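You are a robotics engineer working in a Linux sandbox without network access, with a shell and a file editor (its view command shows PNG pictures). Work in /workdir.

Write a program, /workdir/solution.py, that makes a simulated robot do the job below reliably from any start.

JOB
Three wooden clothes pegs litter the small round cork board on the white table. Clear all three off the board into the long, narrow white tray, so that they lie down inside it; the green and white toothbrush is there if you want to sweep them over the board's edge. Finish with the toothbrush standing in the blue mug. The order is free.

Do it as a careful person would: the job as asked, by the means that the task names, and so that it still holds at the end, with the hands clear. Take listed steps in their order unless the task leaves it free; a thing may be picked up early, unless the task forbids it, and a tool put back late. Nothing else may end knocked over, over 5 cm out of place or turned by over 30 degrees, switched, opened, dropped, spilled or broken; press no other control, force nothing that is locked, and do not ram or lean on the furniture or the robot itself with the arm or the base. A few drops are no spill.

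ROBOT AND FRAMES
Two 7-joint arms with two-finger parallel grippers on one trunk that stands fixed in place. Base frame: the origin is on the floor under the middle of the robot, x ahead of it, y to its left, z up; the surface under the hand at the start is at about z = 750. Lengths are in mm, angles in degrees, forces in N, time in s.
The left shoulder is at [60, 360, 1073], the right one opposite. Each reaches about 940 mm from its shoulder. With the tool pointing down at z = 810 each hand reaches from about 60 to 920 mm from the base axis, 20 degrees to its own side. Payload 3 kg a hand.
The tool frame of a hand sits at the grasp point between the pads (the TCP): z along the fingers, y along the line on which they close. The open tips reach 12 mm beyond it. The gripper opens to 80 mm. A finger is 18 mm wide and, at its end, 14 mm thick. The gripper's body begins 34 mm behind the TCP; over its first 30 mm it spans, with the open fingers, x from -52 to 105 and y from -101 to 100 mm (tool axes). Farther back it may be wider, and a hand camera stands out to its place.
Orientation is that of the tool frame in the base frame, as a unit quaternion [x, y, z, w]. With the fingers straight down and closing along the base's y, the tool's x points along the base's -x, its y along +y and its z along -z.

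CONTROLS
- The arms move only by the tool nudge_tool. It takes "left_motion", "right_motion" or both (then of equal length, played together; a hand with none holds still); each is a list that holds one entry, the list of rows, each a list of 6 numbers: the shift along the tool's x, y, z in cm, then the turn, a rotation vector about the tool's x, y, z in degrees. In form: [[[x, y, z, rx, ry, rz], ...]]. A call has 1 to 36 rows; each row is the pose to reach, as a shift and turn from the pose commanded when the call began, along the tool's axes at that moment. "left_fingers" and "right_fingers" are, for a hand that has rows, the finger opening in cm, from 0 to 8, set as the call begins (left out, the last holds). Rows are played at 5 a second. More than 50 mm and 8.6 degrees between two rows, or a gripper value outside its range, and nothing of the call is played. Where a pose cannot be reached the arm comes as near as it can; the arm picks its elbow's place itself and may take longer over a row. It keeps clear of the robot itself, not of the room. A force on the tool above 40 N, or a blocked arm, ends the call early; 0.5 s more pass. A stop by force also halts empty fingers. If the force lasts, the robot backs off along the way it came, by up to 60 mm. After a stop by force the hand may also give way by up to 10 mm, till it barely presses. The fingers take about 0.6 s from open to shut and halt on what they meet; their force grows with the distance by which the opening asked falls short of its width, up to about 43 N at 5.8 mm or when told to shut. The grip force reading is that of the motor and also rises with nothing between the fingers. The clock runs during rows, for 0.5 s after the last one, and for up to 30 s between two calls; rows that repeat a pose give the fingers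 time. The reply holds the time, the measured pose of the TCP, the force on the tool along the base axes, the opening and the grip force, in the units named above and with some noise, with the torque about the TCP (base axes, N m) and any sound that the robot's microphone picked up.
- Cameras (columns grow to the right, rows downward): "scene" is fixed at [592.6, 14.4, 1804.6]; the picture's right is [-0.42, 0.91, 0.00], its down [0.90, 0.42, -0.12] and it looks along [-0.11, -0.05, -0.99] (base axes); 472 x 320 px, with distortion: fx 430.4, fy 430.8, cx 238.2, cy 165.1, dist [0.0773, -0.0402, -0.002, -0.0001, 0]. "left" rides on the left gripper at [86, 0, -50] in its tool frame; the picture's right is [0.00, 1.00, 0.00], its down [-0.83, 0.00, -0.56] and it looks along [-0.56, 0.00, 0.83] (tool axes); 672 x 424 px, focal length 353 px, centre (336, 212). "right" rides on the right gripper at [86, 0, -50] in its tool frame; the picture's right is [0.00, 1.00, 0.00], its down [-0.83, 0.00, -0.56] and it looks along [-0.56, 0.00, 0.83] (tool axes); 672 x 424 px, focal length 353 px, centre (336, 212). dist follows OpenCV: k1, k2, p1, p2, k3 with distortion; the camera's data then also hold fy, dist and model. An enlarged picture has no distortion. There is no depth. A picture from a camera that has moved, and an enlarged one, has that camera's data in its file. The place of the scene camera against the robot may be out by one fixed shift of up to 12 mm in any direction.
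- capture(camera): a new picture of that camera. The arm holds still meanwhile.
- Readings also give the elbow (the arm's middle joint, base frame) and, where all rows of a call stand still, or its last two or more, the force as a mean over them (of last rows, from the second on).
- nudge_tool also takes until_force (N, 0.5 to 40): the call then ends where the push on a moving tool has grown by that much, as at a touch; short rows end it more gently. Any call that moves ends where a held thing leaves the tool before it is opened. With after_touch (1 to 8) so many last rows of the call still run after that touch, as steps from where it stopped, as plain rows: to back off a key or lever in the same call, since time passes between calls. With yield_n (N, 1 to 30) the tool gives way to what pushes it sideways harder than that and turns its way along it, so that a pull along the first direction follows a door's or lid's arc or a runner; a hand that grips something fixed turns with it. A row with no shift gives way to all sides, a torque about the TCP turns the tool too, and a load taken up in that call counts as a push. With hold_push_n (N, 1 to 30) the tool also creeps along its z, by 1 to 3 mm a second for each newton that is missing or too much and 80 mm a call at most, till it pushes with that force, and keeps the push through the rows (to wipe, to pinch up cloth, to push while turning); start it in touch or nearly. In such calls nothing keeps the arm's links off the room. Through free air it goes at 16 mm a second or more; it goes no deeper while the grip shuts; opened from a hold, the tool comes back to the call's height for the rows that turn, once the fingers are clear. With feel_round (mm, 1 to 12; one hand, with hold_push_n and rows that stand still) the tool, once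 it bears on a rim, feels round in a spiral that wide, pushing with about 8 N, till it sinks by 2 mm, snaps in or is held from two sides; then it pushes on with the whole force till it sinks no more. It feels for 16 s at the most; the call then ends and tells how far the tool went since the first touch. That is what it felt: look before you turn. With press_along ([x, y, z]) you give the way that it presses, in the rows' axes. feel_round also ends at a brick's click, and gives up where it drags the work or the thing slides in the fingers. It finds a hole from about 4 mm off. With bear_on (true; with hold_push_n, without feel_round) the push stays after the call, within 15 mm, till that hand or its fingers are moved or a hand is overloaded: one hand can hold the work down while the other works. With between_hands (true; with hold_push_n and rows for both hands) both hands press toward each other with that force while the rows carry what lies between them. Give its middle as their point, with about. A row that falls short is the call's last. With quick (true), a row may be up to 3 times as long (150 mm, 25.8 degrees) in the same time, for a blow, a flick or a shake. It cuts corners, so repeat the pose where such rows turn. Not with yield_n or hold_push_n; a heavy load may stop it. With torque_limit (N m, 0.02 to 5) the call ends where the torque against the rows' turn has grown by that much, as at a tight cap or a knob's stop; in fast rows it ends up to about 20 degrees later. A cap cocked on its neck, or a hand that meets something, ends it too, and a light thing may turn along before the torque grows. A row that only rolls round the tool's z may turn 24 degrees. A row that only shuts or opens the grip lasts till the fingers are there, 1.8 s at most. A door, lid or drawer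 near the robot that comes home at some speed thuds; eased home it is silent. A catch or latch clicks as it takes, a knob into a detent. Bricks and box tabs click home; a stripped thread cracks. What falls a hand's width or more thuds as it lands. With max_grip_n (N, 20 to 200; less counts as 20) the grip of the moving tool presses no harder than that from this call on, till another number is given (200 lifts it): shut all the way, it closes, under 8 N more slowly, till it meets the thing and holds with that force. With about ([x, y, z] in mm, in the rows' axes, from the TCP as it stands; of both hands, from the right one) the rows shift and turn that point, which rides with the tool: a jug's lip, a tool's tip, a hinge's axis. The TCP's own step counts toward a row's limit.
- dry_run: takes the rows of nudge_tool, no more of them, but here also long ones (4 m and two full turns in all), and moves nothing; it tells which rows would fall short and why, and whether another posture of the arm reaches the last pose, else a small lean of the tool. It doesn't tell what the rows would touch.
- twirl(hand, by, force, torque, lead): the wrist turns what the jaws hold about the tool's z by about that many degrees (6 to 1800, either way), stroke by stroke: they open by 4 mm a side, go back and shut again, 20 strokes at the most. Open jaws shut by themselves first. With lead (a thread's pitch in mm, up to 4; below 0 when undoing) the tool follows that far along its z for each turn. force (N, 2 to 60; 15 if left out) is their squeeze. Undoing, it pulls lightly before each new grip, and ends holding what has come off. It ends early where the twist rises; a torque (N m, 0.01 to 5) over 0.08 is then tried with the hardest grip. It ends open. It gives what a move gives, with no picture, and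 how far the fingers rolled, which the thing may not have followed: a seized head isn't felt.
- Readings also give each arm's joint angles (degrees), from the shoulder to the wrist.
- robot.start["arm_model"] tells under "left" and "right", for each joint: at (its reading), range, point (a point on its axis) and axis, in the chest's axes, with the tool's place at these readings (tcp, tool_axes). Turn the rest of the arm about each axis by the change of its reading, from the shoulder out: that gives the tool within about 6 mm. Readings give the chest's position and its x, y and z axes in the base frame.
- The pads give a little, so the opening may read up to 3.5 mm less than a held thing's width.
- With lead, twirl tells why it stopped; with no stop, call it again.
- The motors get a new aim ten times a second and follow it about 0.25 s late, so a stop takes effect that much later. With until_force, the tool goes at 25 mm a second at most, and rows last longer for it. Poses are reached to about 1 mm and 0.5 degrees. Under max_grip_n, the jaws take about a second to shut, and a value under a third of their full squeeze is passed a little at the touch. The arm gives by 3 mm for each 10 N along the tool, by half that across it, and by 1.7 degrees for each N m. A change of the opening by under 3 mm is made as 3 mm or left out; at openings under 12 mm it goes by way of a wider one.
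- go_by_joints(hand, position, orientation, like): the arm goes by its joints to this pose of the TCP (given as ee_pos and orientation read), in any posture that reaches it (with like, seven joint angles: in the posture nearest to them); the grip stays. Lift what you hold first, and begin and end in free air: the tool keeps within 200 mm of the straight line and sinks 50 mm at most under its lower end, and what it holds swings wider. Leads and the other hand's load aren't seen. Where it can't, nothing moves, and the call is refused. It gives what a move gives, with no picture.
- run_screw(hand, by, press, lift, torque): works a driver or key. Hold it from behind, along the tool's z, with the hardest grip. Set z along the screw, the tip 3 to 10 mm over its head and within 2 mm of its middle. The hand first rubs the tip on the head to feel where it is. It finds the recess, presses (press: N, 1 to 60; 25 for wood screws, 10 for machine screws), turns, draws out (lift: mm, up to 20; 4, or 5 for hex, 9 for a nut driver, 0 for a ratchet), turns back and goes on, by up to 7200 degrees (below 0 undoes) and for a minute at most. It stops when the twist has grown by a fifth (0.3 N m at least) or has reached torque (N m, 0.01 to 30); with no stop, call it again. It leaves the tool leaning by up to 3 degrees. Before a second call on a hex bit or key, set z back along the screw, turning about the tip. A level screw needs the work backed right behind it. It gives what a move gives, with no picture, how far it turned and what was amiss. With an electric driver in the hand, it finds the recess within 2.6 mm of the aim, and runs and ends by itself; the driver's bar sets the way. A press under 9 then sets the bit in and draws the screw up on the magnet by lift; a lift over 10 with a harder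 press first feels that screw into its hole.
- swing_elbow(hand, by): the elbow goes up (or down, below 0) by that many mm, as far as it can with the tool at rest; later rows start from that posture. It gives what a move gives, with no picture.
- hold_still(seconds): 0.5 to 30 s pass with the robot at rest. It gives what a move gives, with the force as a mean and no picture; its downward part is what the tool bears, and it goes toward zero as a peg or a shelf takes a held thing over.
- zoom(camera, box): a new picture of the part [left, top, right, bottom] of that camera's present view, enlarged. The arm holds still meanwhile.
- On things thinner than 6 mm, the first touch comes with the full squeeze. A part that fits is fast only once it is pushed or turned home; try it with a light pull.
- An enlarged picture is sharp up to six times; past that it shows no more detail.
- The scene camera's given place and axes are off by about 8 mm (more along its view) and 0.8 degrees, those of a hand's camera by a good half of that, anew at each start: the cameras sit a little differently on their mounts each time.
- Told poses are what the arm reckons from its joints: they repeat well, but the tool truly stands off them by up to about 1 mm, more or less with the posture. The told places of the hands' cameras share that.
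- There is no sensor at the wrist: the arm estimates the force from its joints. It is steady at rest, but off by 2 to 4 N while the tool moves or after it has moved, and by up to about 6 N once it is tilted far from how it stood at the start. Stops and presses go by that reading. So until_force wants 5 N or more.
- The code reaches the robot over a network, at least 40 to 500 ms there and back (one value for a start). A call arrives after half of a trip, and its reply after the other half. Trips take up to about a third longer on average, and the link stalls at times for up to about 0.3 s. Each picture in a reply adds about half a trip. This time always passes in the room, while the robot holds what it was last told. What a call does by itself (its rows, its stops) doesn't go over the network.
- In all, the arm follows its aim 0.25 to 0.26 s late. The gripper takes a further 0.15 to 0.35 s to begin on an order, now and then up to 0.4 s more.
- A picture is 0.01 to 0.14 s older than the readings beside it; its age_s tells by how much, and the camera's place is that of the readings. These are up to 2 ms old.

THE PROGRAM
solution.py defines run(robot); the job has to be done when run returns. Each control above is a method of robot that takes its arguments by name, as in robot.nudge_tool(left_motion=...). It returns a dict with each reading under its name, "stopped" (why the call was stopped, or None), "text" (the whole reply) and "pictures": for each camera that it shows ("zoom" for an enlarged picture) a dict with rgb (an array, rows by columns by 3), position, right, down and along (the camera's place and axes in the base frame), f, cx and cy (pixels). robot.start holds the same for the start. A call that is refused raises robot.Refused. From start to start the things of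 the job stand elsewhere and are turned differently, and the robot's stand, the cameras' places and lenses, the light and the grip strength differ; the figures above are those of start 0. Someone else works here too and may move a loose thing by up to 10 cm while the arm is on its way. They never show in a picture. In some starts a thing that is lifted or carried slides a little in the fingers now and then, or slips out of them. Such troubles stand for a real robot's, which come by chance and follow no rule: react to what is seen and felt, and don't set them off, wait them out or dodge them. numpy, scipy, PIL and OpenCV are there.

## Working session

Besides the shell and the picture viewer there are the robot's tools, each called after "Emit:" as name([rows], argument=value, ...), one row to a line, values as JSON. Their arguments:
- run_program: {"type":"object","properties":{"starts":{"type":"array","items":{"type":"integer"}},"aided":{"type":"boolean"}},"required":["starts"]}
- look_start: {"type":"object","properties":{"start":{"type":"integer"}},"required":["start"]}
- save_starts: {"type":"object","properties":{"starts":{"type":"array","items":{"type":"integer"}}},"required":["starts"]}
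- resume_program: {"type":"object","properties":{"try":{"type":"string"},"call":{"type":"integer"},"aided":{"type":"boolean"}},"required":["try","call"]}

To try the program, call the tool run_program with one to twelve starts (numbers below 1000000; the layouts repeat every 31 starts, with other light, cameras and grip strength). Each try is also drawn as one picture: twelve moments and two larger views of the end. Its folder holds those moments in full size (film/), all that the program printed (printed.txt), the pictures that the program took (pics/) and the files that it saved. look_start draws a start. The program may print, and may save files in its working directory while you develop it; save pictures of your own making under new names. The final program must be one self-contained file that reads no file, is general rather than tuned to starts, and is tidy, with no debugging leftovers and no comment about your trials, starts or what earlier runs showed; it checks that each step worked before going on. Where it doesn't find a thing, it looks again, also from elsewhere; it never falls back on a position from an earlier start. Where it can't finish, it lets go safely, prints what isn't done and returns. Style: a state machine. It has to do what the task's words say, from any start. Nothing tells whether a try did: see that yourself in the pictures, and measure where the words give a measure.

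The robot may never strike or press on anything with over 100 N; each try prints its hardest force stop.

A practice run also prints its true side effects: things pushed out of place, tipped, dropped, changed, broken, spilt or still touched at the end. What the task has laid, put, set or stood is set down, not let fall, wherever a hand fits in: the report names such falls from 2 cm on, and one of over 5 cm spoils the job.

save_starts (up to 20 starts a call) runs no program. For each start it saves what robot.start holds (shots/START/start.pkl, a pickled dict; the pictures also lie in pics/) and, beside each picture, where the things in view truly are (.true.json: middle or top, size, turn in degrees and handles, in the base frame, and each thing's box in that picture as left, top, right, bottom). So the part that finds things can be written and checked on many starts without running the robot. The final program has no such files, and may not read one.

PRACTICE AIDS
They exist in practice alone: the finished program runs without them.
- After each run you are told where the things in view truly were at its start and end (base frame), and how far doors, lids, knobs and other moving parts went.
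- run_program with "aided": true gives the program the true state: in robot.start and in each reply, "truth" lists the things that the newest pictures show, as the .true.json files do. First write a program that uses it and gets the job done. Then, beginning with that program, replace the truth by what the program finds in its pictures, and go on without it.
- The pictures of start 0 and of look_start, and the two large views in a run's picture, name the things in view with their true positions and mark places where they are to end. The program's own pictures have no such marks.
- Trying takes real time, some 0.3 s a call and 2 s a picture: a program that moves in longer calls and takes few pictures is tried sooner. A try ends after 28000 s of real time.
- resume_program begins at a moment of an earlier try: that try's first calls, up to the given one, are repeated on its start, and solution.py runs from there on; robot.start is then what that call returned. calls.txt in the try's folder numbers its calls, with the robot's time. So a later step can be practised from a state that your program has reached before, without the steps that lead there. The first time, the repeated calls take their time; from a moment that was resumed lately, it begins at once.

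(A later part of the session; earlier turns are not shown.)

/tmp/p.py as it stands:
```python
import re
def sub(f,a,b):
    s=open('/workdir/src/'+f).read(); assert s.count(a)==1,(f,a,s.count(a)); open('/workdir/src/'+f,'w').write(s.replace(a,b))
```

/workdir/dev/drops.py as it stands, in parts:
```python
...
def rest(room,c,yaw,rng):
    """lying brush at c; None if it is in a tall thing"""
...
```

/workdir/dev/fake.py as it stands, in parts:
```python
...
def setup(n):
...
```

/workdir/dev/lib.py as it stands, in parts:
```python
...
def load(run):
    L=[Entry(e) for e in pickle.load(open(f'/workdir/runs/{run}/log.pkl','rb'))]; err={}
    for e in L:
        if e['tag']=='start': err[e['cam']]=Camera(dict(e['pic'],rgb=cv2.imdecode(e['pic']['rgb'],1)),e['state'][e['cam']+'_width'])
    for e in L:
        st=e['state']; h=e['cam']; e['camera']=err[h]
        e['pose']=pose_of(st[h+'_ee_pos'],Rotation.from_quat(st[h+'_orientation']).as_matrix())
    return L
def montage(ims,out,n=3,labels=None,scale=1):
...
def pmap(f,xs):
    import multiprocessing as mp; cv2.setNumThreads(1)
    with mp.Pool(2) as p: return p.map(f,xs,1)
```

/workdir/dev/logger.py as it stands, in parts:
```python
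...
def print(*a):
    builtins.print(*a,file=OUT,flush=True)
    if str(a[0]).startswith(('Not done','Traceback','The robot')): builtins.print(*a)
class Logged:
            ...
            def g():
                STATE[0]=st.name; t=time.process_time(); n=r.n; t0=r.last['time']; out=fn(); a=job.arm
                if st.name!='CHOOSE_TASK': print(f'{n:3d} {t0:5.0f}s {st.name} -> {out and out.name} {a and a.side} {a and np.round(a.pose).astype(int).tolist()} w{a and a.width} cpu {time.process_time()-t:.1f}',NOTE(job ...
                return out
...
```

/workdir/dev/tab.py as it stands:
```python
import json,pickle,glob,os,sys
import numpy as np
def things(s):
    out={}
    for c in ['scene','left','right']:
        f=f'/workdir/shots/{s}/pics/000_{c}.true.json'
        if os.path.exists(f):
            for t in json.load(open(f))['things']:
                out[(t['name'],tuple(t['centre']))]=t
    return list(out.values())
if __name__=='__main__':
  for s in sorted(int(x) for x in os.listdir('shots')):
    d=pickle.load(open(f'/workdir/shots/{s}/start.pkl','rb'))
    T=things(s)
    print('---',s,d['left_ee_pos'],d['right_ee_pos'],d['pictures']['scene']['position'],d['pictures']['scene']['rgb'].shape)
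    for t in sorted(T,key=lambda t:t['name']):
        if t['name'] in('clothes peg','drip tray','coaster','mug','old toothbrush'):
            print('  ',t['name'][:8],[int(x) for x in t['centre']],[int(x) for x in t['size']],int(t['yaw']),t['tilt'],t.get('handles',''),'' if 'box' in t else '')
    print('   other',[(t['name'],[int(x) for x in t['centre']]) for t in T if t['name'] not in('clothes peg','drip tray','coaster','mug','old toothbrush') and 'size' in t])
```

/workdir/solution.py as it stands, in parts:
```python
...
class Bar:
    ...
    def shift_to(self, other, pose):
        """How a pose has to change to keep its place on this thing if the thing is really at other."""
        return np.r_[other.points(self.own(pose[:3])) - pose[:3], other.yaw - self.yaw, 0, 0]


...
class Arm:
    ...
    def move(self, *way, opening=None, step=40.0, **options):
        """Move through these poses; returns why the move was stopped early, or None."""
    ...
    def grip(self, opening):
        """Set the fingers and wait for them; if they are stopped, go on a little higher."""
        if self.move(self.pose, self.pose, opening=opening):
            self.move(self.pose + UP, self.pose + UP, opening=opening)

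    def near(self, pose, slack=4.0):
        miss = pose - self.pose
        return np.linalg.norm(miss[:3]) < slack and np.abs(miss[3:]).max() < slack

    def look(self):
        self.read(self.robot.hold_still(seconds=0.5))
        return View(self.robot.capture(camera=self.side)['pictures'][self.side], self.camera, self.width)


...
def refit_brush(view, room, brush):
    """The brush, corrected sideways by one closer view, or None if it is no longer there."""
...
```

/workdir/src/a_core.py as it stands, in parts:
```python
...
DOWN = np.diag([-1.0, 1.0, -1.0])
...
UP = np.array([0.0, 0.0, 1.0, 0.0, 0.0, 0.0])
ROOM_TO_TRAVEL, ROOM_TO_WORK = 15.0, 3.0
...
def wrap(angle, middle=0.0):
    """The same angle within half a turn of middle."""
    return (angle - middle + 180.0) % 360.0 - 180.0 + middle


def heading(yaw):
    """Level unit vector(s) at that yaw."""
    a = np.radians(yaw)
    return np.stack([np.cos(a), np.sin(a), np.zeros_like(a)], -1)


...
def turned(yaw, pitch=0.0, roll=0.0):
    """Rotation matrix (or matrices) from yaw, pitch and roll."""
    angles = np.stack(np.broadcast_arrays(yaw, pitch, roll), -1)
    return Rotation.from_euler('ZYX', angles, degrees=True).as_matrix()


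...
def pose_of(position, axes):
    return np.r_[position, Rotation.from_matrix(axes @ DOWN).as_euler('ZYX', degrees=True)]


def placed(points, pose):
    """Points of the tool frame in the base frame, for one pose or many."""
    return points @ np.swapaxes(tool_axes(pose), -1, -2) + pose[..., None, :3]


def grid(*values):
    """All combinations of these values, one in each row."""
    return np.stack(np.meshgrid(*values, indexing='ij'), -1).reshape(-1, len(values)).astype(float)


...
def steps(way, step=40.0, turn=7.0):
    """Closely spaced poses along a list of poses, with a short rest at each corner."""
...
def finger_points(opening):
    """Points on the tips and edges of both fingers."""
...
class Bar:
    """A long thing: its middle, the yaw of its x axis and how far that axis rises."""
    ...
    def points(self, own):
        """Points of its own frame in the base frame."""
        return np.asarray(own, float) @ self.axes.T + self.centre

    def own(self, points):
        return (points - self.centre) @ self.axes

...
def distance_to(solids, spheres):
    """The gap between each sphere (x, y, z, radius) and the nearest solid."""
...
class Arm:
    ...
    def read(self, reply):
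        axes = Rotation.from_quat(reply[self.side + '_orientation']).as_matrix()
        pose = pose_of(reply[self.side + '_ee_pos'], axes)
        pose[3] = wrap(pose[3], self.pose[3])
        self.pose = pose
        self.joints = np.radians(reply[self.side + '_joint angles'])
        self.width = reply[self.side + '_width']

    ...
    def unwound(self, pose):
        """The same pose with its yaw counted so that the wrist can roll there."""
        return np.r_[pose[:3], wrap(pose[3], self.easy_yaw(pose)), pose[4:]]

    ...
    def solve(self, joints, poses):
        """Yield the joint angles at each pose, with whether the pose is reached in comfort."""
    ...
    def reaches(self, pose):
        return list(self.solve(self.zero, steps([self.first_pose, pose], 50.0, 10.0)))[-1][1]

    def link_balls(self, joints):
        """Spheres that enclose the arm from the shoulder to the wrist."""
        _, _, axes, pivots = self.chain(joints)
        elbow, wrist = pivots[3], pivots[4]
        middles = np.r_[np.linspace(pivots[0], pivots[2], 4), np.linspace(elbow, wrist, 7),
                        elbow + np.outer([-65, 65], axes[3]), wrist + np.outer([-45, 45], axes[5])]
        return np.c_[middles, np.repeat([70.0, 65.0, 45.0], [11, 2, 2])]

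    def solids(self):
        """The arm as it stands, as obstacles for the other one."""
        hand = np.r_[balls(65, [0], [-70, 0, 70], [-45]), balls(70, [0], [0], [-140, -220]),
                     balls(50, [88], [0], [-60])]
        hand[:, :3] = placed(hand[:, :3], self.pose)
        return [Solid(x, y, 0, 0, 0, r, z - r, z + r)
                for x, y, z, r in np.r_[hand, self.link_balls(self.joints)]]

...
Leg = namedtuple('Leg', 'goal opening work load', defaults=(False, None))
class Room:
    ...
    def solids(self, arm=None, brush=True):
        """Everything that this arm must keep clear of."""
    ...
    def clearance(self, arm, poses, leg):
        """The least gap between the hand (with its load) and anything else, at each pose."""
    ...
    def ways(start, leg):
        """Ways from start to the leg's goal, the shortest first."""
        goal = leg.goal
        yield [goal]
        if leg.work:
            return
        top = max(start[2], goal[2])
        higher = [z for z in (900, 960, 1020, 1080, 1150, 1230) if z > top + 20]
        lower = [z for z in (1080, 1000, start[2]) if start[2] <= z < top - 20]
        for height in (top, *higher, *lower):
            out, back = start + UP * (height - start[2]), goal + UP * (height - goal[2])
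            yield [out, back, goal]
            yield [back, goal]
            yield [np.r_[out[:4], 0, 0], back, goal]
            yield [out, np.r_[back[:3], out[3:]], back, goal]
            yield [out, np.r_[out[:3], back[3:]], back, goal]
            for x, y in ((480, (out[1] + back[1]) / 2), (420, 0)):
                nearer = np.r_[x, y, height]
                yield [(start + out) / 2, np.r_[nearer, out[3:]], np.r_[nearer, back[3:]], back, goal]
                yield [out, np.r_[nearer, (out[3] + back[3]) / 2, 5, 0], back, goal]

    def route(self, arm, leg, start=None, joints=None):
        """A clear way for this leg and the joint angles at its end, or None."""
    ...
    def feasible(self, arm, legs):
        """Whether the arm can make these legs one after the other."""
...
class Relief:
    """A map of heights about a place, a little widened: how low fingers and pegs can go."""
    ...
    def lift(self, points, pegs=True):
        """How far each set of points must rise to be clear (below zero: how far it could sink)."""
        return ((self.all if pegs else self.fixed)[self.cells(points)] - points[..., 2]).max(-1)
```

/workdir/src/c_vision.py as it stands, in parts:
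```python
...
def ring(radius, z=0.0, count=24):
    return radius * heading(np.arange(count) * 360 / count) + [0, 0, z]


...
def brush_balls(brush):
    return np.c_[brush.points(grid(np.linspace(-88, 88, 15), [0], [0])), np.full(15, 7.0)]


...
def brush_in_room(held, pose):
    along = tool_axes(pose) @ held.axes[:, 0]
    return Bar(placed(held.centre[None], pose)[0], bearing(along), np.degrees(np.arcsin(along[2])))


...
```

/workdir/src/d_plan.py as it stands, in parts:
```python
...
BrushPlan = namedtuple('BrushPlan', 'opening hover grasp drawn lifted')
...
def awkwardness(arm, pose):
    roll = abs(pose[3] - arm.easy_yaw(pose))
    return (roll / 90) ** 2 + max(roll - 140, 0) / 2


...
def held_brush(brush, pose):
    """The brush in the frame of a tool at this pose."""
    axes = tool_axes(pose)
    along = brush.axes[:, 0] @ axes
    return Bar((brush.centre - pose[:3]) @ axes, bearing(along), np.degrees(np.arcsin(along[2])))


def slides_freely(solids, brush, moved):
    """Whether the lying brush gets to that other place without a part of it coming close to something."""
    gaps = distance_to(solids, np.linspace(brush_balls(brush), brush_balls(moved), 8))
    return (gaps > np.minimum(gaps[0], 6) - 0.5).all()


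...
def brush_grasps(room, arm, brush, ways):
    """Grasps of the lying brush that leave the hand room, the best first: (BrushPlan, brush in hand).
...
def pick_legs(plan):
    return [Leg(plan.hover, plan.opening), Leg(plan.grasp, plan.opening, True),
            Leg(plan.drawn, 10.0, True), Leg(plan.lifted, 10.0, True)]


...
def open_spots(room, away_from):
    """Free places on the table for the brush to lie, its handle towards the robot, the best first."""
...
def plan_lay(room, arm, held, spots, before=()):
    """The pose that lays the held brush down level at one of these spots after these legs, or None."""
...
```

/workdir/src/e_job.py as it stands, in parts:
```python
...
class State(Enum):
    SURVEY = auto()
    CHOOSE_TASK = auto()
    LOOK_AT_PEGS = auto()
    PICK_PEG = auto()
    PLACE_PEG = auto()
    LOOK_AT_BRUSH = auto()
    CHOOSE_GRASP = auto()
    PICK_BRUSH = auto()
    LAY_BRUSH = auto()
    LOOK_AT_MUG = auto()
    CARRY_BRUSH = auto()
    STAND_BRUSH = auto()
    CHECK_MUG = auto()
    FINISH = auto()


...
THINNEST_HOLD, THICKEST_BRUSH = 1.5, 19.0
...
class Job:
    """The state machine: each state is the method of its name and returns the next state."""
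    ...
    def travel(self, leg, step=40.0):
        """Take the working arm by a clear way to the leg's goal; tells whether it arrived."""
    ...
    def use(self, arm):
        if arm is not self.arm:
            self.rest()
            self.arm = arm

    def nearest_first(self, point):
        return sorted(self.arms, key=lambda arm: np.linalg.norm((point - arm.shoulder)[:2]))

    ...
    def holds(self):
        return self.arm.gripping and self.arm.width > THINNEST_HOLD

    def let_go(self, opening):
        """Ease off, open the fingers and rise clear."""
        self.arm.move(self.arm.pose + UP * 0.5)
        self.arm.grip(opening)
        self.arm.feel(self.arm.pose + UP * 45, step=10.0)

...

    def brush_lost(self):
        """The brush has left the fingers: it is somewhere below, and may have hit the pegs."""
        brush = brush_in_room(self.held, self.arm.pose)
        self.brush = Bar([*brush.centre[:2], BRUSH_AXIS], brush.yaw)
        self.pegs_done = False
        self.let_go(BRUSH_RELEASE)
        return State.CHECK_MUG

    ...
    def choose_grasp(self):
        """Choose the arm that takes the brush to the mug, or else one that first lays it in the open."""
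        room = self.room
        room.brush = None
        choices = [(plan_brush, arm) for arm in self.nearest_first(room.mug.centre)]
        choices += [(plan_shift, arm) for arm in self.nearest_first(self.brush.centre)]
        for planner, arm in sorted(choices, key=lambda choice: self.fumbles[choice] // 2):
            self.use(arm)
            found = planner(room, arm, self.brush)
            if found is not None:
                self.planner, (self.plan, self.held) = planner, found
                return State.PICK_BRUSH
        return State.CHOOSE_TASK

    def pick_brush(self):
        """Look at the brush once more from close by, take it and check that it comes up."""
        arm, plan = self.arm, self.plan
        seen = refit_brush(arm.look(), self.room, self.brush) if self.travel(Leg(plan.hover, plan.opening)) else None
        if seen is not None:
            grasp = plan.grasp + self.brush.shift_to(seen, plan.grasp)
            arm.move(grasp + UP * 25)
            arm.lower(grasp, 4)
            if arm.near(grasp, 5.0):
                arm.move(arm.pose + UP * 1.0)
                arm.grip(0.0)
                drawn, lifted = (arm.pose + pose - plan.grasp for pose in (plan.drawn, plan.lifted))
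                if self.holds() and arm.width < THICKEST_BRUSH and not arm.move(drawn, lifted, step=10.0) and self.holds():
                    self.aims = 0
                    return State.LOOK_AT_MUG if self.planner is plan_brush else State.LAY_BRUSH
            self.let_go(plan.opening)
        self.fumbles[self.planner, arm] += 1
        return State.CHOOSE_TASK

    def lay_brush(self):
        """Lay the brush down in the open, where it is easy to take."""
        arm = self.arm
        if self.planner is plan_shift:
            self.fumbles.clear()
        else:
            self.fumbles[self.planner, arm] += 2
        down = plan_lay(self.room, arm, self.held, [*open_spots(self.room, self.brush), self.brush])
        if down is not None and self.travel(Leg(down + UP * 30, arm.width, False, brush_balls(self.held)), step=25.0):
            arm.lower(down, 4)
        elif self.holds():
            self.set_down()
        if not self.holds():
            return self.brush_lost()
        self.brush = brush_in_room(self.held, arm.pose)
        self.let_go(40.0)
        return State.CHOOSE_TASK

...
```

View /workdir/view/m.png

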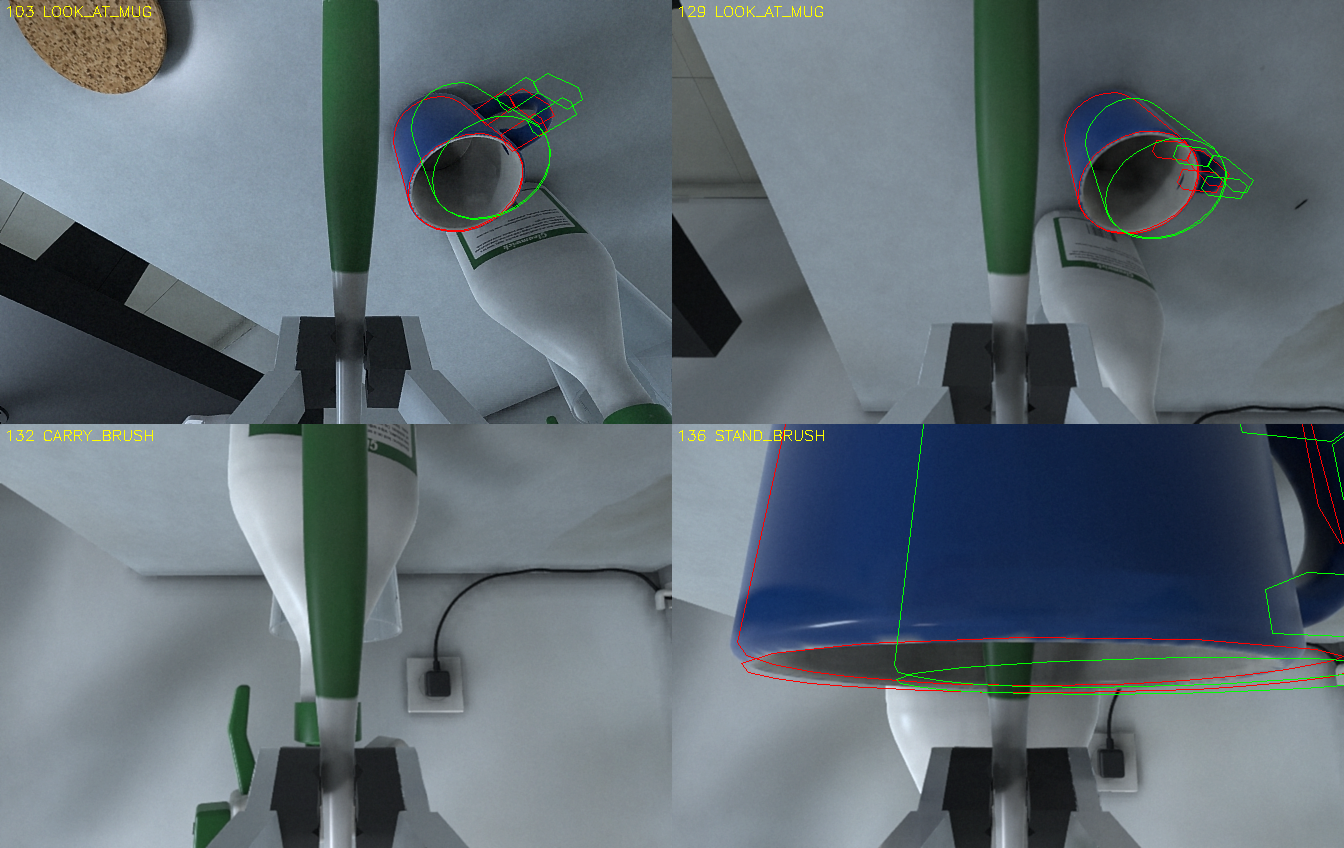

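```bash
cd /workdir/dev; cat drops.py; (SEED=1 PEGS=0 python fake.py > /tmp/s1.txt; SEED=3 PEGS=0 python fake.py > /tmp/s3.txt) & (SEED=2 PEGS=0 python fake.py > /tmp/s2.txt; SEED=4 PEGS=0 python fake.py > /tmp/s4.txt); wait; grep -c OK /tmp/s[1-4].txt; grep -v OK /tmp/s[1-4].txt; cd ..; for r in runs/01[0-4]_*; do awk -v r=$r '/SURVEY -> CHOOSE/{match($0,/brush \[[^]]*\]/); a=substr($0,RSTART,RLENGTH)} /PICK_BRUSH -> CHOOSE/{if(!d&&!f){f=1}} /DROP|left the tool|LAY_BRUSH/{d=1} /LOOK_AT_BRUSH -> CHOOSE_GRASP/{if(f==1){match($0,/brush \[[^]]*\]/); print r, a, substr($0,RSTART,RLENGTH); f=2}}' $r/trace.txt 2>/dev/null; done
```

```text
"""offline: where a dropped brush may end, is there a plan?"""
from fake import *
def rest(room,c,yaw,rng):
    """lying brush at c; None if it is in a tall thing"""
    s=np.linspace(-95,95,96); b=Bar([*c,BRUSH_AXIS],yaw); P=b.points(grid(s,[0],[0]))
    tall=[x for x in room.solids(brush=False) if not x.low]
    if distance_to(tall,np.c_[P,np.full(len(P),4)]).min()<0 or P[:,0].min()<room.table_front-40: return None
    rel=Relief(room,b.centre); h=rel.all[rel.cells(P)]
    if room.tray.depth(P).max()<-6 and (h.max()==TABLE or rng.random()<0.5): return b
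    best=None
    for k in np.linspace(-0.6,0.6,121):
        z=(h-k*s).max()+k*-10
        if best is None or z<best[0]: best=(z,k)
    z,k=best; return Bar([*c,z+10*k+4.5],yaw,np.degrees(np.arctan(k)))
def one(a):
    n,seed=a; rng=np.random.default_rng(n*1000+seed); arms,room=setup(n); b0=room.brush; room.brush=None
    room.pegs=[Bar(room.tray.points([18,y,758]),room.tray.yaw) for y in(19,3,-13)]
    while True:
        t=rng.uniform(0.4,1.1); c=(b0.centre*(1-t)+room.mug.centre*t)[:2]+rng.normal(0,60,2); brush=rest(room,c,rng.uniform(0,360),rng)
        if brush is not None and distance_to(room.solids(brush=False)[1:],brush_balls(brush)).min()<40: break
    out=f'{n} {seed} {brush.centre.round()} y{brush.yaw:.0f} r{brush.rise:.0f} mug {brush.own(room.mug.centre)[:2].round()} board {brush.own(room.board)[:2].round()} tray {brush.own(room.tray.centre)[:2].round()} '; t=time.time()
    for k in range(3):
        for a in sorted(arms,key=lambda a:np.linalg.norm(a.shoulder[:2]-room.mug.centre[:2])):
            r=plan_brush(room,a,brush)
            if r: return out+f'{a.side[0]} p{r[0].grasp[4]:.0f} o{r[0].opening:.0f} d{np.linalg.norm(r[0].drawn-r[0].grasp):.0f} OK {time.time()-t:.1f}s'
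        for a in sorted(arms,key=lambda a:np.linalg.norm(a.shoulder[:2]-brush.centre[:2])):
            r=plan_shift(room,a,brush)
            if r:
                tw=wrap(r[0].grasp[3]-brush.yaw); al=brush.own(r[0].grasp[:3]); brush=brush_in_room(r[1],plan_lay(room,a,r[1],open_spots(room,brush),pick_legs(r[0])))
                out+=f'shift {a.side[0]} at{al[:2].round()} tw{tw:.0f} p{r[0].grasp[4]:.0f} o{r[0].opening:.0f} d{np.linalg.norm(r[0].drawn-r[0].grasp):.0f}; '; break
        else: return out+f'NO SHIFT {time.time()-t:.1f}s'
    return out+'LOOP'
if __name__=='__main__':
    R=pmap(one,[(n,s) for n in range(31) for s in range(int(sys.argv[1]),int(sys.argv[2]))])
    print(len(R),'direct',sum('OK' in r and 'shift' not in r for r in R),'shift',sum('OK' in r and 'shift' in r for r in R),'twist',sum(('tw' in r and not any(k in r for k in('tw0','tw-0','tw180','tw-180'))) for r in R))
    print('\n'.join(r for r in R if 'OK' not in r))
/tmp/s1.txt:31
/tmp/s2.txt:30
/tmp/s3.txt:31
/tmp/s4.txt:29
/tmp/s2.txt:6 l 0.0s | NO SHIFT 2.3s
/tmp/s4.txt:6 l 0.0s | NO SHIFT 2.7s
/tmp/s4.txt:11 l 0.0s | NO SHIFT 2.4s
runs/010_start14 brush [456, -309, 754, -111, 0] brush [485, -353, 754, -114, 0]
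runs/010_start3 brush [460, -43, 754, 32, 0] brush [450, 21, 754, 36, 0]
runs/011_start22 brush [419, -107, 754, 56, 0] brush [451, -158, 754, 70, 0]
runs/011_start43 brush [446, -312, 754, -94, 0] brush [460, -218, 754, -92, 0]
runs/014_start46 brush [684, -28, 754, -14, 0] brush [617, -28, 754, -13, 0]
runs/014_start49 brush [532, -237, 754, 192, 0] brush [553, -180, 754, 207, 0]
runs/014_start53 brush [418, -111, 754, 56, 0] brush [431, -199, 754, 57, 0]
runs/014_start55 brush [406, -3, 754, -111, 0] brush [479, 60, 754, -114, 0]
runs/014_start56 brush [513, -66, 754, -108, 0] brush [426, -70, 754, 247, 0]
```

```bash
cd /workdir/dev; cat > hard.py <<'E'
"""collect brush places with no plan"""
from drops import *
def has_plan(room,arms,brush):
    return any(pl(room,a,brush) for pl in (plan_shift,plan_brush) for a in sorted(arms,key=lambda a:np.linalg.norm(a.shoulder[:2]-brush.centre[:2])))
def prep(n):
    arms,room=setup(n); b0=room.brush; room.brush=None
    room.pegs=[Bar(room.tray.points([22,y,758]),room.tray.yaw) for y in(19,3,-13)]
    return arms,room,b0
def col(n):
    arms,room,b0=prep(n); rng=np.random.default_rng(n); out=[]
    for k in range(24):
        while True:
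            if k<16:
                b=Bar(b0.centre+heading(rng.uniform(0,360))*rng.uniform(50,100),b0.yaw+rng.uniform(-15,15)); P=b.points(grid(np.linspace(-95,95,9),[0],[0]))
                if distance_to(room.solids()[1:],np.c_[P,np.full(9,17)]).min()>0 and P[:,0].min()>room.table_front-30: break
            else:
                t=rng.uniform(0.4,1.1); c=(b0.centre*(1-t)+room.mug.centre*t)[:2]+rng.normal(0,60,2); b=rest(room,c,rng.uniform(0,360),rng)
                if b is not None and distance_to(room.solids(brush=False)[1:],brush_balls(b)).min()<40: break
        if not has_plan(room,arms,b): out.append((n,'mover' if k<16 else 'drop',b.centre,b.yaw,b.rise))
    return out
def draw(room,brushes,c,col=(0,160,0)):
    x,y=np.mgrid[-190:190,-190:190]; P=np.stack([c[0]-x,c[1]-y,np.full(x.shape,755.),np.zeros(x.shape)],-1); im=np.full((*x.shape,3),255,np.uint8); im[P[...,0]<room.table_front]=120
    for s in room.solids(brush=False)[1:]:
        P[...,2]=max(s.bottom+1,755); im[distance_to([s],P)<0]=(200,200,200) if s.low else (60,60,200) if s.top<850 else (200,60,60)
    for b in brushes:
        p=[(int(190-(q[1]-c[1])),int(190-(q[0]-c[0]))) for q in b.points([[-95,0,0],[95,0,0],[0,0,0]])]; cv2.line(im,p[0],p[1],col,5); cv2.line(im,p[0],p[2],col,11); col=(230,180,0)
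    return im
if __name__=='__main__':
    H=[h for o in pmap(col,range(31)) for h in o]; pickle.dump(H,open('hard.pkl','wb')); print(Counter(h[1] for h in H),31*16,31*8)
    montage([draw(prep(h[0])[1],[Bar(*h[2:])],h[2]) for h in H],'m.png',8,[f'{i} {h[0]} {h[1]} r{h[4]:.0f}' for i,h in enumerate(H)],0.5)
E
time python hard.py
```

```text
Still running in the background as job /tmp/bash_jobs.1000/e83e03c909ff (pid 6124).
```

```bash
cat /tmp/bash_jobs.1000/e83e03c909ff/stdout /tmp/bash_jobs.1000/e83e03c909ff/stderr
```

```text
Counter({'drop': 29, 'mover': 6}) 496 248

real	11m41.750s
user	22m32.107s
sys	0m13.526s
```

View /workdir/view/m.png

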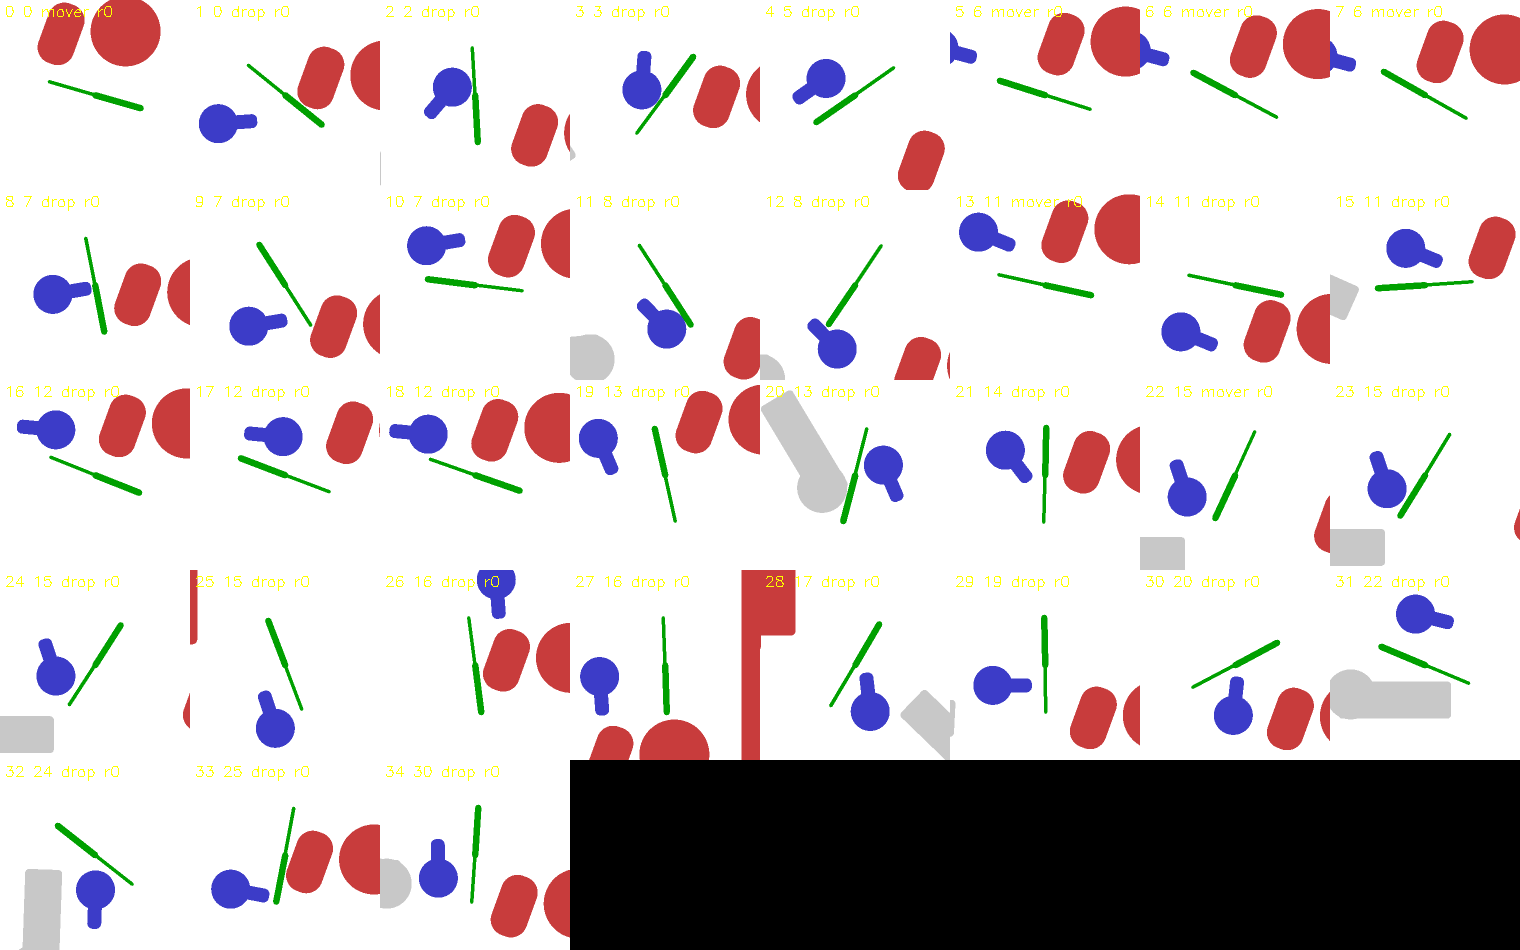

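```bash
cd /workdir/dev; cat > hard2.py <<'E'
from hard import *
H=pickle.load(open('hard.pkl','rb'))
def f(i):
    h=H[i]; arms,room,_=prep(h[0]); brush=Bar(*h[2:]); spots=open_spots(room,brush); out=f'{i} {brush.centre.round()} {brush.yaw:.0f} spots {len(spots)}'
    stances = [(20, 0, 0), (-12, 0, 0), *product([40], (0, -25, 25), [0]), *product([0], (0, -25, 25, -50, 50), (0, -20, 20))]
    ways = [(along, pitch, twist + flip, aside, abs(along + 10) / 25 + abs(pitch) / 12 + abs(twist) / 6 + abs(aside) / 5)
            for along, (pitch, twist, aside), flip in product((-10, 20, -40, 45, -65, -82, 72), stances, (0, 180))]
    for a in arms:
        G=list(brush_grasps(room,a,brush,ways)); R=[g for g in G if a.reaches(g[0].grasp)]; F=[g for g in R[:20] if room.feasible(a,pick_legs(g[0]))]
        out+=f' | {a.side[0]} grasps {len(G)} reach {len(R)} feas {len(F)} '+(str([(np.round(g[0].grasp).astype(int).tolist(),plan_lay(room,a,g[1],spots,pick_legs(g[0])) is not None) for g in F[:1]]))
    return out
print('\n'.join(pmap(f,[0,2,4,5,10,13,17,19,21,22,29,31,34])))
E
time python hard2.py
```

```text
0 [ 548. -388.  754.] 74 spots 8 | l grasps 0 reach 0 feas 0 [] | r grasps 0 reach 0 feas 0 []
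2 [ 576. -201.  754.] 4 spots 8 | l grasps 0 reach 0 feas 0 [] | r grasps 0 reach 0 feas 0 []
4 [ 650. -238.  754.] 305 spots 8 | l grasps 37 reach 0 feas 0 [] | r grasps 37 reach 37 feas 0 []
5 [ 513. -257.  754.] -107 spots 8 | l grasps 2 reach 0 feas 0 [] | r grasps 2 reach 0 feas 0 []
10 [ 617. -298.  754.] 263 spots 8 | l grasps 0 reach 0 feas 0 [] | r grasps 0 reach 0 feas 0 []
13 [ 558. -323.  754.] 77 spots 8 | l grasps 0 reach 0 feas 0 [] | r grasps 0 reach 0 feas 0 []
17 [ 591. -241.  754.] 249 spots 8 | l grasps 0 reach 0 feas 0 [] | r grasps 0 reach 0 feas 0 []
19 [ 509. -314.  754.] 192 spots 8 | l grasps 60 reach 26 feas 4 [([460, -305, 763, -168, 0, 0], False)] | r grasps 60 reach 2 feas 0 []
21 [ 627. -287.  754.] 179 spots 8 | l grasps 6 reach 6 feas 0 [] | r grasps 6 reach 0 feas 0 []
22 [759.  -6. 754.] -25 spots 8 | l grasps 87 reach 5 feas 0 [] | r grasps 87 reach 14 feas 0 []
29 [770. -55. 754.] 181 spots 8 | l grasps 54 reach 0 feas 0 [] | r grasps 54 reach 4 feas 0 []
31 [526.  39. 754.] 248 spots 8 | l grasps 0 reach 0 feas 0 [] | r grasps 0 reach 0 feas 0 []
34 [ 717. -248.  754.] 176 spots 8 | l grasps 34 reach 0 feas 0 [] | r grasps 34 reach 22 feas 0 []
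real	0m44.016s
user	1m17.415s
sys	0m0.967s
```

```bash
cd /workdir/dev; cat > hard3.py <<'E'
from hard import *
H=pickle.load(open('hard.pkl','rb'))
def why(room,a,legs):
    pose,j=a.pose,a.joints
    for k,leg in enumerate(legs):
        if room.clearance(a,leg.goal,leg)<3: return f'leg{k} goal clearance'
        if not a.reaches(leg.goal): return f'leg{k} unreachable'
        r=room.route(a,leg,pose,j)
        if r is None:
            o=Counter()
            for w in room.ways(pose,leg):
                P=steps([pose,*w],25.); S=list(a.solve(j,P)); bad=[s[0] for s in S if not s[1]]
                if room.clearance(a,P,leg).min()<3: o['hand']+=1
                elif bad:
                    q=np.degrees(bad[0]); lim=np.degrees(a.limits); lo=lim[:,0]+7; lo[3],lo[5]=25,10; o['joint'+str(np.flatnonzero((q<lo)|(q>lim[:,1]-7)))]+=1
                else:
                    links=np.array([a.link_balls(q)[4:] for q,_ in S]); d=[distance_to([s],links).min() for s in room.solids(a)]; s=room.solids(a)[np.argmin(d)]; o[f'link {s.x:.0f},{s.y:.0f}']+=1
            return f'leg{k} {dict(o)}'
        pose,j=leg.goal,r[1]
    return 'ok'
def f(i):
    h=H[i]; arms,room,_=prep(h[0]); brush=Bar(*h[2:]); spots=open_spots(room,brush); out=f'{i} {brush.centre.round()} {brush.yaw:.0f}'
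    stances = [(20, 0, 0), (-12, 0, 0), *product([40], (0, -25, 25), [0]), *product([0], (0, -25, 25, -50, 50), (0, -20, 20))]
    ways = [(along, pitch, twist + flip, aside, abs(along + 10) / 25 + abs(pitch) / 12 + abs(twist) / 6 + abs(aside) / 5)
            for along, (pitch, twist, aside), flip in product((-10, 20, -40, 45, -65, -82, 72), stances, (0, 180))]
    for a in arms:
        G=list(brush_grasps(room,a,brush,ways)); R=[g for g in G if a.reaches(g[0].grasp)]
        for g in R[:12:4]: out+=f'\n   {a.side[0]} {np.round(g[0].grasp)} {why(room,a,pick_legs(g[0]))}'
    return out
if __name__=='__main__': print('\n'.join(pmap(f,[4,19,21,22,29,34])))
E
time python hard3.py
```

```text
4 [ 650. -238.  754.] 305
   r [ 676. -275.  763.  125.    0.    0.] leg0 {'hand': 1, 'link 517,-370': 18}
   r [ 692. -296.  765.  125.  -12.   -0.] leg0 {'hand': 1, 'link 517,-370': 18}
   r [ 691. -296.  765.  -55.   20.    0.] leg0 {'hand': 1, 'link 517,-370': 18}
19 [ 509. -314.  754.] 192
   l [ 490. -319.  765. -168.   20.    0.] leg0 {'hand': 19}
   l [ 490. -319.  765. -168.   20.    0.] leg0 {'hand': 19}
   l [ 439. -330.  765. -168.   20.    0.] leg0 {'hand': 19}
   r [ 438. -330.  765.  192.  -12.    0.] leg1 {'joint[6]': 1}
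21 [ 627. -287.  754.] 179
   l [ 556. -286.  765. -181.   20.    0.] leg0 {'hand': 19}
   l [ 581. -286.  766. -181.   40.    0.] leg0 {'hand': 19}
22 [759.  -6. 754.] -25
   l [ 742.  -20.  763. -205.    0.    0.] leg0 {'hand': 1, 'joint[3]': 10, 'joint[]': 8}
   l [ 708.   -2.  763. -230.    0.    0.] leg0 {'hand': 1, 'joint[]': 9, 'joint[3]': 5, 'joint[6]': 4}
   r [742. -20. 763. 155.   0.   0.] leg0 {'hand': 1, 'joint[]': 7, 'joint[3]': 11}
   r [769. -33. 763. -25.   0.   0.] leg0 {'hand': 1, 'joint[]': 11, 'joint[3]': 7}
   r [769. -33. 763. 155.   0.   0.] leg0 {'hand': 1, 'joint[]': 12, 'joint[3]': 6}
29 [770. -55. 754.] 181
   r [811. -54. 765.   1. -12.   0.] leg0 {'hand': 1, 'joint[3]': 11, 'joint[]': 7}
34 [ 717. -248.  754.] 176
   r [ 782. -253.  763.   -4.    0.    0.] leg0 {'hand': 1, 'joint[]': 16, 'joint[3]': 2}
   r [ 799. -254.  765.   -4.  -12.   -0.] leg0 {'hand': 1, 'link 615,-326': 16, 'joint[3]': 1, 'joint[]': 1}
   r [ 782. -253.  763.  176.    0.    0.] leg0 {'hand': 1, 'joint[]': 17, 'joint[3]': 1}
real	0m20.393s
user	0m33.930s
sys	0m0.510s
```

```bash
cd /workdir/dev; python - <<'E'
exec(open('/tmp/p.py').read())
sub('a_core.py','''        top = max(start[2], goal[2])
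        higher = [z for z in (900, 960, 1020, 1080, 1150, 1230) if z > top + 20]
        lower = [z for z in (1080, 1000, start[2]) if start[2] <= z < top - 20]
        for height in (top, *higher, *lower):
''','''        bottom, top = sorted((start[2], goal[2]))
        higher = [z for z in (900, 960, 1020, 1080, 1150, 1230) if z > top + 20]
        lower = [z for z in (1080, 1000, 920, bottom) if bottom <= z < top - 20]
        for height in (top, *higher, *lower):
''')
E
cat > hard4.py <<'E'
from hard import *
H=pickle.load(open('hard.pkl','rb'))
def f(i):
    h=H[i]; arms,room,_=prep(h[0]); t=time.time(); return i,has_plan(room,arms,Bar(*h[2:])),round(time.time()-t)
R=pmap(f,range(len(H))); print([i for i,o,_ in R if not o],[t for *_,t in R])
E
time python hard4.py
```

```text
[0, 1, 2, 3, 4, 5, 6, 7, 8, 9, 10, 12, 13, 15, 16, 17, 18, 20, 23, 24, 25, 26, 27, 28, 29, 30, 31, 32, 33, 34] [3, 2, 2, 2, 16, 3, 4, 3, 3, 6, 3, 4, 12, 3, 6, 3, 3, 3, 3, 6, 1, 4, 4, 3, 4, 3, 3, 13, 3, 4, 6, 2, 3, 2, 6]
real	1m26.078s
user	2m40.556s
sys	0m2.653s
```

```bash
cd /workdir/dev; cat >> ../src/d_plan.py <<'E'


def plan_drag(room, arm, brush):
    """Where shut fingertips can press on a hemmed-in brush and drag it to more room, or None."""
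    solids, relief = room.solids(brush=False)[1:], Relief(room, brush.centre)

    def moved(shift):
        return Bar(brush.centre + shift, brush.yaw, brush.rise)

    def openness(shift):
        return np.minimum(distance_to(solids, brush_balls(moved(shift))), 130).mean() - shift[0] / 3

    shifts = [shift for shift in (*ring(90), *ring(50)) if slides_freely(solids, brush, moved(shift))
              and openness(shift) > openness(0 * shift) + 15 and moved(shift).centre[0] > room.table_front + 50]
    options = []
    for along, twist, pitch in product((-35, -55, -15, -80), range(0, 360, 30), (0, -22, 22, 40)):
        axes = turned(brush.yaw + twist, pitch) @ DOWN
        press = arm.unwound(pose_of(brush.points([along, 0, 4.5]) - axes @ [-np.clip(pitch / 3, -8, 8), 0, 12], axes))
        gap = room.clearance(arm, press, Leg(press, 0.0))
        if gap > ROOM_TO_WORK and relief.lift(placed(finger_points(0.0), press)) < -3:
            options.append((abs(pitch) / 12 + abs(along + 35) / 40 + awkwardness(arm, press) + max(0, 7 - gap), press))
    presses = [press for _, press in sorted(options, key=lambda o: o[0]) if arm.reaches(press)]
    for press, shift in product(presses[:24:2], sorted(shifts, key=openness)[:-5:-1]):
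        drawn = press + np.r_[shift, 0, 0, 0]
        plan = BrushPlan(0.0, press + UP * 60, press, drawn, drawn + UP * 45)
        if room.feasible(arm, pick_legs(plan)):
            return plan, held_brush(brush, press)
    return None
E
cat > hard5.py <<'E'
from hard import *
H=pickle.load(open('hard.pkl','rb'))
def f(i):
    h=H[i]; arms,room,_=prep(h[0]); b=Bar(*h[2:]); out=f'{i} '; B=[b]; t=time.time()
    for k in range(3):
        for a in sorted(arms,key=lambda a:np.linalg.norm(a.shoulder[:2]-b.centre[:2])):
            r=plan_drag(room,a,b)
            if r: break
        else: out+='NO DRAG'; break
        p=r[0]; out+=f'[{a.side[0]} at {b.own(p.grasp[:3])[0]:.0f} tw {wrap(p.grasp[3]-b.yaw):.0f} p{p.grasp[4]:.0f} d{np.round(b.own(b.centre+(p.drawn-p.grasp)[:3])[:2])} {time.time()-t:.0f}s] '; b=brush_in_room(r[1],p.drawn); b=Bar(b.centre,b.yaw); B.append(b)
        if has_plan(room,arms,b): out+='OK'; break
    return out
print('\n'.join(pmap(f,[0, 1, 2, 3, 4, 5, 6, 7, 8, 9, 10, 12, 13, 15, 16, 17, 18, 20, 23, 24, 25, 26, 27, 28, 29, 30, 31, 32, 33, 34])))
E
time python hard5.py
```

```text
0 [r at -54 tw 60 p40 d[-2. 90.] 1s] OK
1 NO DRAG
2 NO DRAG
3 NO DRAG
4 [r at -81 tw -120 p40 d[-52. -74.] 2s] OK
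5 [r at -16 tw -150 p40 d[  4. -90.] 1s] OK
6 [r at -54 tw -60 p40 d[ 20. -88.] 2s] OK
7 [r at -54 tw -60 p40 d[ 22. -87.] 2s] OK
8 NO DRAG
9 [r at -82 tw -30 p22 d[-48.  15.] 2s] NO DRAG
10 [r at -35 tw -90 p40 d[ 11. -89.] 2s] OK
12 NO DRAG
13 [r at -34 tw 60 p40 d[-20.  88.] 1s] OK
15 [r at -36 tw -120 p40 d[ -6. -90.] 1s] OK
16 [r at -34 tw 60 p40 d[-34.  83.] 1s] OK
17 [r at -36 tw -120 p40 d[  9. -90.] 1s] OK
18 [r at -54 tw 60 p40 d[-30.  85.] 1s] OK
20 NO DRAG
23 NO DRAG
24 [r at -35 tw -90 p-22 d[60. 67.] 7s] OK
25 NO DRAG
26 [l at -78 tw -30 p-22 d[-34.  83.] 1s] OK
27 [r at -16 tw -60 p22 d[ 48. -15.] 1s] NO DRAG
28 NO DRAG
29 NO DRAG
30 NO DRAG
31 [l at -15 tw 90 p0 d[89. 11.] 1s] OK
32 NO DRAG
33 NO DRAG
34 NO DRAG
real	1m14.049s
user	2m10.723s
sys	0m2.078s
```

```bash
cd /workdir/dev; python - <<'E'
exec(open('/tmp/p.py').read())
s=open('/workdir/src/e_job.py').read()
i=s.index('    def pick_brush(self):'); j=s.index('    def lay_brush(self):')
s=s[:i]+'''    def pick_brush(self):
        """Take the brush and check that it comes up."""
        arm, plan = self.arm, self.plan
        if self.reach_brush():
            arm.move(arm.pose + UP * 1.0)
            arm.grip(0.0)
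            if self.holds() and arm.width < THICKEST_BRUSH:
                stopped = arm.move(arm.pose + plan.drawn - plan.grasp, arm.pose + plan.lifted - plan.grasp, step=10.0)
                if self.holds() and not stopped:
                    self.aims = 0
                    return State.LOOK_AT_MUG if self.planner is plan_brush else State.LAY_BRUSH
        self.let_go(plan.opening)
        self.fumbles[self.planner, arm] += 1
        return State.CHOOSE_TASK

    def drag_brush(self):
        """Press on the brush with the fingertips and drag it to where the hand has room."""
        arm, plan = self.arm, self.plan
        if self.reach_brush():
            arm.move(arm.pose + plan.drawn - plan.grasp, step=8.0)
            self.brush = brush_in_room(self.held, arm.pose)
        self.let_go(plan.opening)
        self.fumbles[self.planner, arm] += 1
        return State.CHOOSE_TASK

'''+s[j:]
open('/workdir/src/e_job.py','w').write(s)
sub('e_job.py','''    def brush_lost(self):''','''    def reach_brush(self):
        """Look at the brush once more from close by and lower the fingers to it; tells whether they got there."""
        arm, plan = self.arm, self.plan
        seen = refit_brush(arm.look(), self.room, self.brush) if self.travel(Leg(plan.hover, plan.opening)) else None
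        if seen is None:
            return False
        grasp = plan.grasp + self.brush.shift_to(seen, plan.grasp)
        arm.move(grasp + UP * 25)
        arm.lower(grasp, 4)
        return arm.near(grasp, 5.0)

    def brush_lost(self):''')
sub('e_job.py','''    PICK_BRUSH = auto()
''','''    PICK_BRUSH = auto()
    DRAG_BRUSH = auto()
''')
sub('e_job.py','''or else one that first lays it in the open."""''','''or else one that first lays or drags it into the open."""''')
sub('e_job.py','''        choices += [(plan_shift, arm) for arm in self.nearest_first(self.brush.centre)]
''','''        choices += product((plan_shift, plan_drag), self.nearest_first(self.brush.centre))
''')
sub('e_job.py','''                return State.PICK_BRUSH
''','''                return State.DRAG_BRUSH if planner is plan_drag else State.PICK_BRUSH
''')
E
cat > dragtest.py <<'E'

# development only: drag the brush to and fro with several stances
MOST_BRUSH_LOOKS=30
_cg=Job.choose_grasp
Job.look_at_pegs=lambda job:(setattr(job,'pegs_done',True),State.CHOOSE_TASK)[1]
ST=[(-35,90,40),(-55,60,40),(-15,-150,40),(-80,-30,22),(-35,90,-22),(-15,90,0),(-80,120,40),(-35,0,40)]
def choose_grasp(job):
    room=job.room; room.brush=None; b=job.brush
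    if not ST: job.brush_done=True; return State.CHOOSE_TASK
    along,twist,pitch=ST.pop(0); solids=room.solids(brush=False)[1:]
    for arm in job.nearest_first(b.centre):
        job.use(arm)
        for tw in (twist,-twist,180-twist,180+twist):
            axes = turned(b.yaw + tw, pitch) @ DOWN
            press = arm.unwound(pose_of(b.points([along, 0, 4.5]) - axes @ [-np.clip(pitch / 3, -8, 8), 0, 12], axes))
            for sh in sorted(ring(70),key=lambda s:s@heading(b.yaw+tw)*np.sign(pitch+.1)):
                m=Bar(b.centre+sh,b.yaw)
                if distance_to(solids,brush_balls(m)).min()<40 or m.centre[0]<room.table_front+70: continue
                drawn=press+np.r_[sh,0,0,0]; plan=BrushPlan(0.,press+UP*60,press,drawn,drawn+UP*45)
                if room.feasible(arm,pick_legs(plan)):
                    job.planner,job.plan,job.held=plan_drag,plan,held_brush(b,press); print('  ** DRAG',along,tw,pitch,'to',np.round(m.centre),round(b.yaw)); return State.DRAG_BRUSH
                break
    return State.CHOOSE_GRASP
Job.choose_grasp=choose_grasp
E
cd ..; cat src/*.py dev/logger.py dev/dragtest.py > solution.py; python -m py_compile solution.py
```

```text
(no output)
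```

Emit:
run_program(starts=[21,26], aided=true)

```text
start 21: the program ran to its end; ended at 333 s after 169 calls; force stops 0; side effects: none; picture: runs/015_start21/film.png
truly, at the start (base frame, mm): clothes peg middle [668.0, 151.0, 784.0], turned 162.0 degrees; drip tray middle [578.0, 156.0, 761.0], turned 163.0 degrees; clothes peg middle [650.0, 98.0, 784.0], turned 162.0 degrees; clothes peg middle [659.0, 124.0, 784.0], turned 162.0 degrees; old toothbrush middle [409.0, -174.0, 758.0], turned 110.0 degrees; mug middle [689.0, -46.0, 797.0], turned 103.0 degrees; blue cold water paddle middle [850.0, 348.0, 950.0], turned to -0.0 degrees (shut 0.0, open 20.0); red hot water paddle middle [854.0, 451.0, 950.0], turned to -0.0 degrees (shut 0.0, open 20.0); spray bottle middle [537.0, -370.0, 885.0], turned -20.0 degrees; coaster middle [659.0, 118.0, 776.0], turned 161.0 degrees
truly, at the end (base frame, mm): clothes peg middle [668.0, 151.0, 784.0], turned 162.0 degrees; drip tray middle [578.0, 156.0, 761.0], turned 163.0 degrees; clothes peg middle [650.0, 98.0, 784.0], turned 162.0 degrees; clothes peg middle [659.0, 124.0, 784.0], turned 162.0 degrees; old toothbrush middle [410.0, -178.0, 758.0], turned 111.0 degrees; mug middle [689.0, -46.0, 797.0], turned 103.0 degrees; spray bottle trigger middle [502.0, -358.0, 975.0], turned to -0.0 degrees (shut 0.0, open 20.0); spray bottle middle [537.0, -370.0, 885.0], turned -20.0 degrees; measuring jug middle [542.0, -525.0, 822.0], turned -90.0 degrees; blue cold water paddle middle [850.0, 348.0, 950.0], turned to -0.0 degrees (shut 0.0, open 20.0)
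truly, parts that move: blue cold water paddle turns from 0 (shut) to 20 (open) degrees: -0 at the start, -0 to -0 on the way, -0 at the end; red hot water paddle turns from 0 (shut) to 20 (open) degrees: -0 at the start, -0 to -0 on the way, -0 at the end; spray bottle trigger turns from 0 (shut) to 20 (open) degrees: -0 at the start, -0 to -0 on the way, -0 at the end

start 26: the program ran to its end; ended at 313 s after 206 calls; force stops 0; side effects: none; picture: runs/015_start26/film.png
truly, at the start (base frame, mm): clothes peg middle [701.0, 182.0, 784.0], turned 173.0 degrees; drip tray middle [612.0, 168.0, 761.0], turned 174.0 degrees; clothes peg middle [694.0, 126.0, 784.0], turned 173.0 degrees; clothes peg middle [697.0, 154.0, 784.0], turned 173.0 degrees; old toothbrush middle [475.0, -135.0, 758.0], turned 65.0 degrees; mug middle [680.0, -84.0, 797.0], turned -16.0 degrees; spray bottle trigger middle [580.0, -309.0, 975.0], turned to -0.0 degrees (shut 0.0, open 20.0); spray bottle middle [615.0, -321.0, 885.0], turned -20.0 degrees; blue cold water paddle middle [850.0, 348.0, 950.0], turned to -0.0 degrees (shut 0.0, open 20.0); coaster middle [699.0, 148.0, 776.0], turned 173.0 degrees; measuring jug middle [620.0, -476.0, 822.0], turned -90.0 degrees
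truly, at the end (base frame, mm): clothes peg middle [701.0, 182.0, 784.0], turned 173.0 degrees; drip tray middle [612.0, 168.0, 761.0], turned 174.0 degrees; clothes peg middle [694.0, 126.0, 784.0], turned 173.0 degrees; clothes peg middle [697.0, 154.0, 784.0], turned 173.0 degrees; old toothbrush middle [476.0, -141.0, 758.0], turned 67.0 degrees; mug middle [680.0, -84.0, 797.0], turned -16.0 degrees; spray bottle trigger middle [580.0, -309.0, 975.0], turned to -0.0 degrees (shut 0.0, open 20.0); spray bottle middle [615.0, -321.0, 885.0], turned -20.0 degrees; measuring jug middle [620.0, -476.0, 822.0], turned -90.0 degrees; blue cold water paddle middle [850.0, 348.0, 950.0], turned to -0.0 degrees (shut 0.0, open 20.0)
truly, parts that move: spray bottle trigger turns from 0 (shut) to 20 (open) degrees: -0 at the start, -0 to -0 on the way, -0 at the end; blue cold water paddle turns from 0 (shut) to 20 (open) degrees: -0 at the start, -0 to -0 on the way, -0 at the end; red hot water paddle turns from 0 (shut) to 20 (open) degrees: -0 at the start, -0 to -0 on the way, -0 at the end
```

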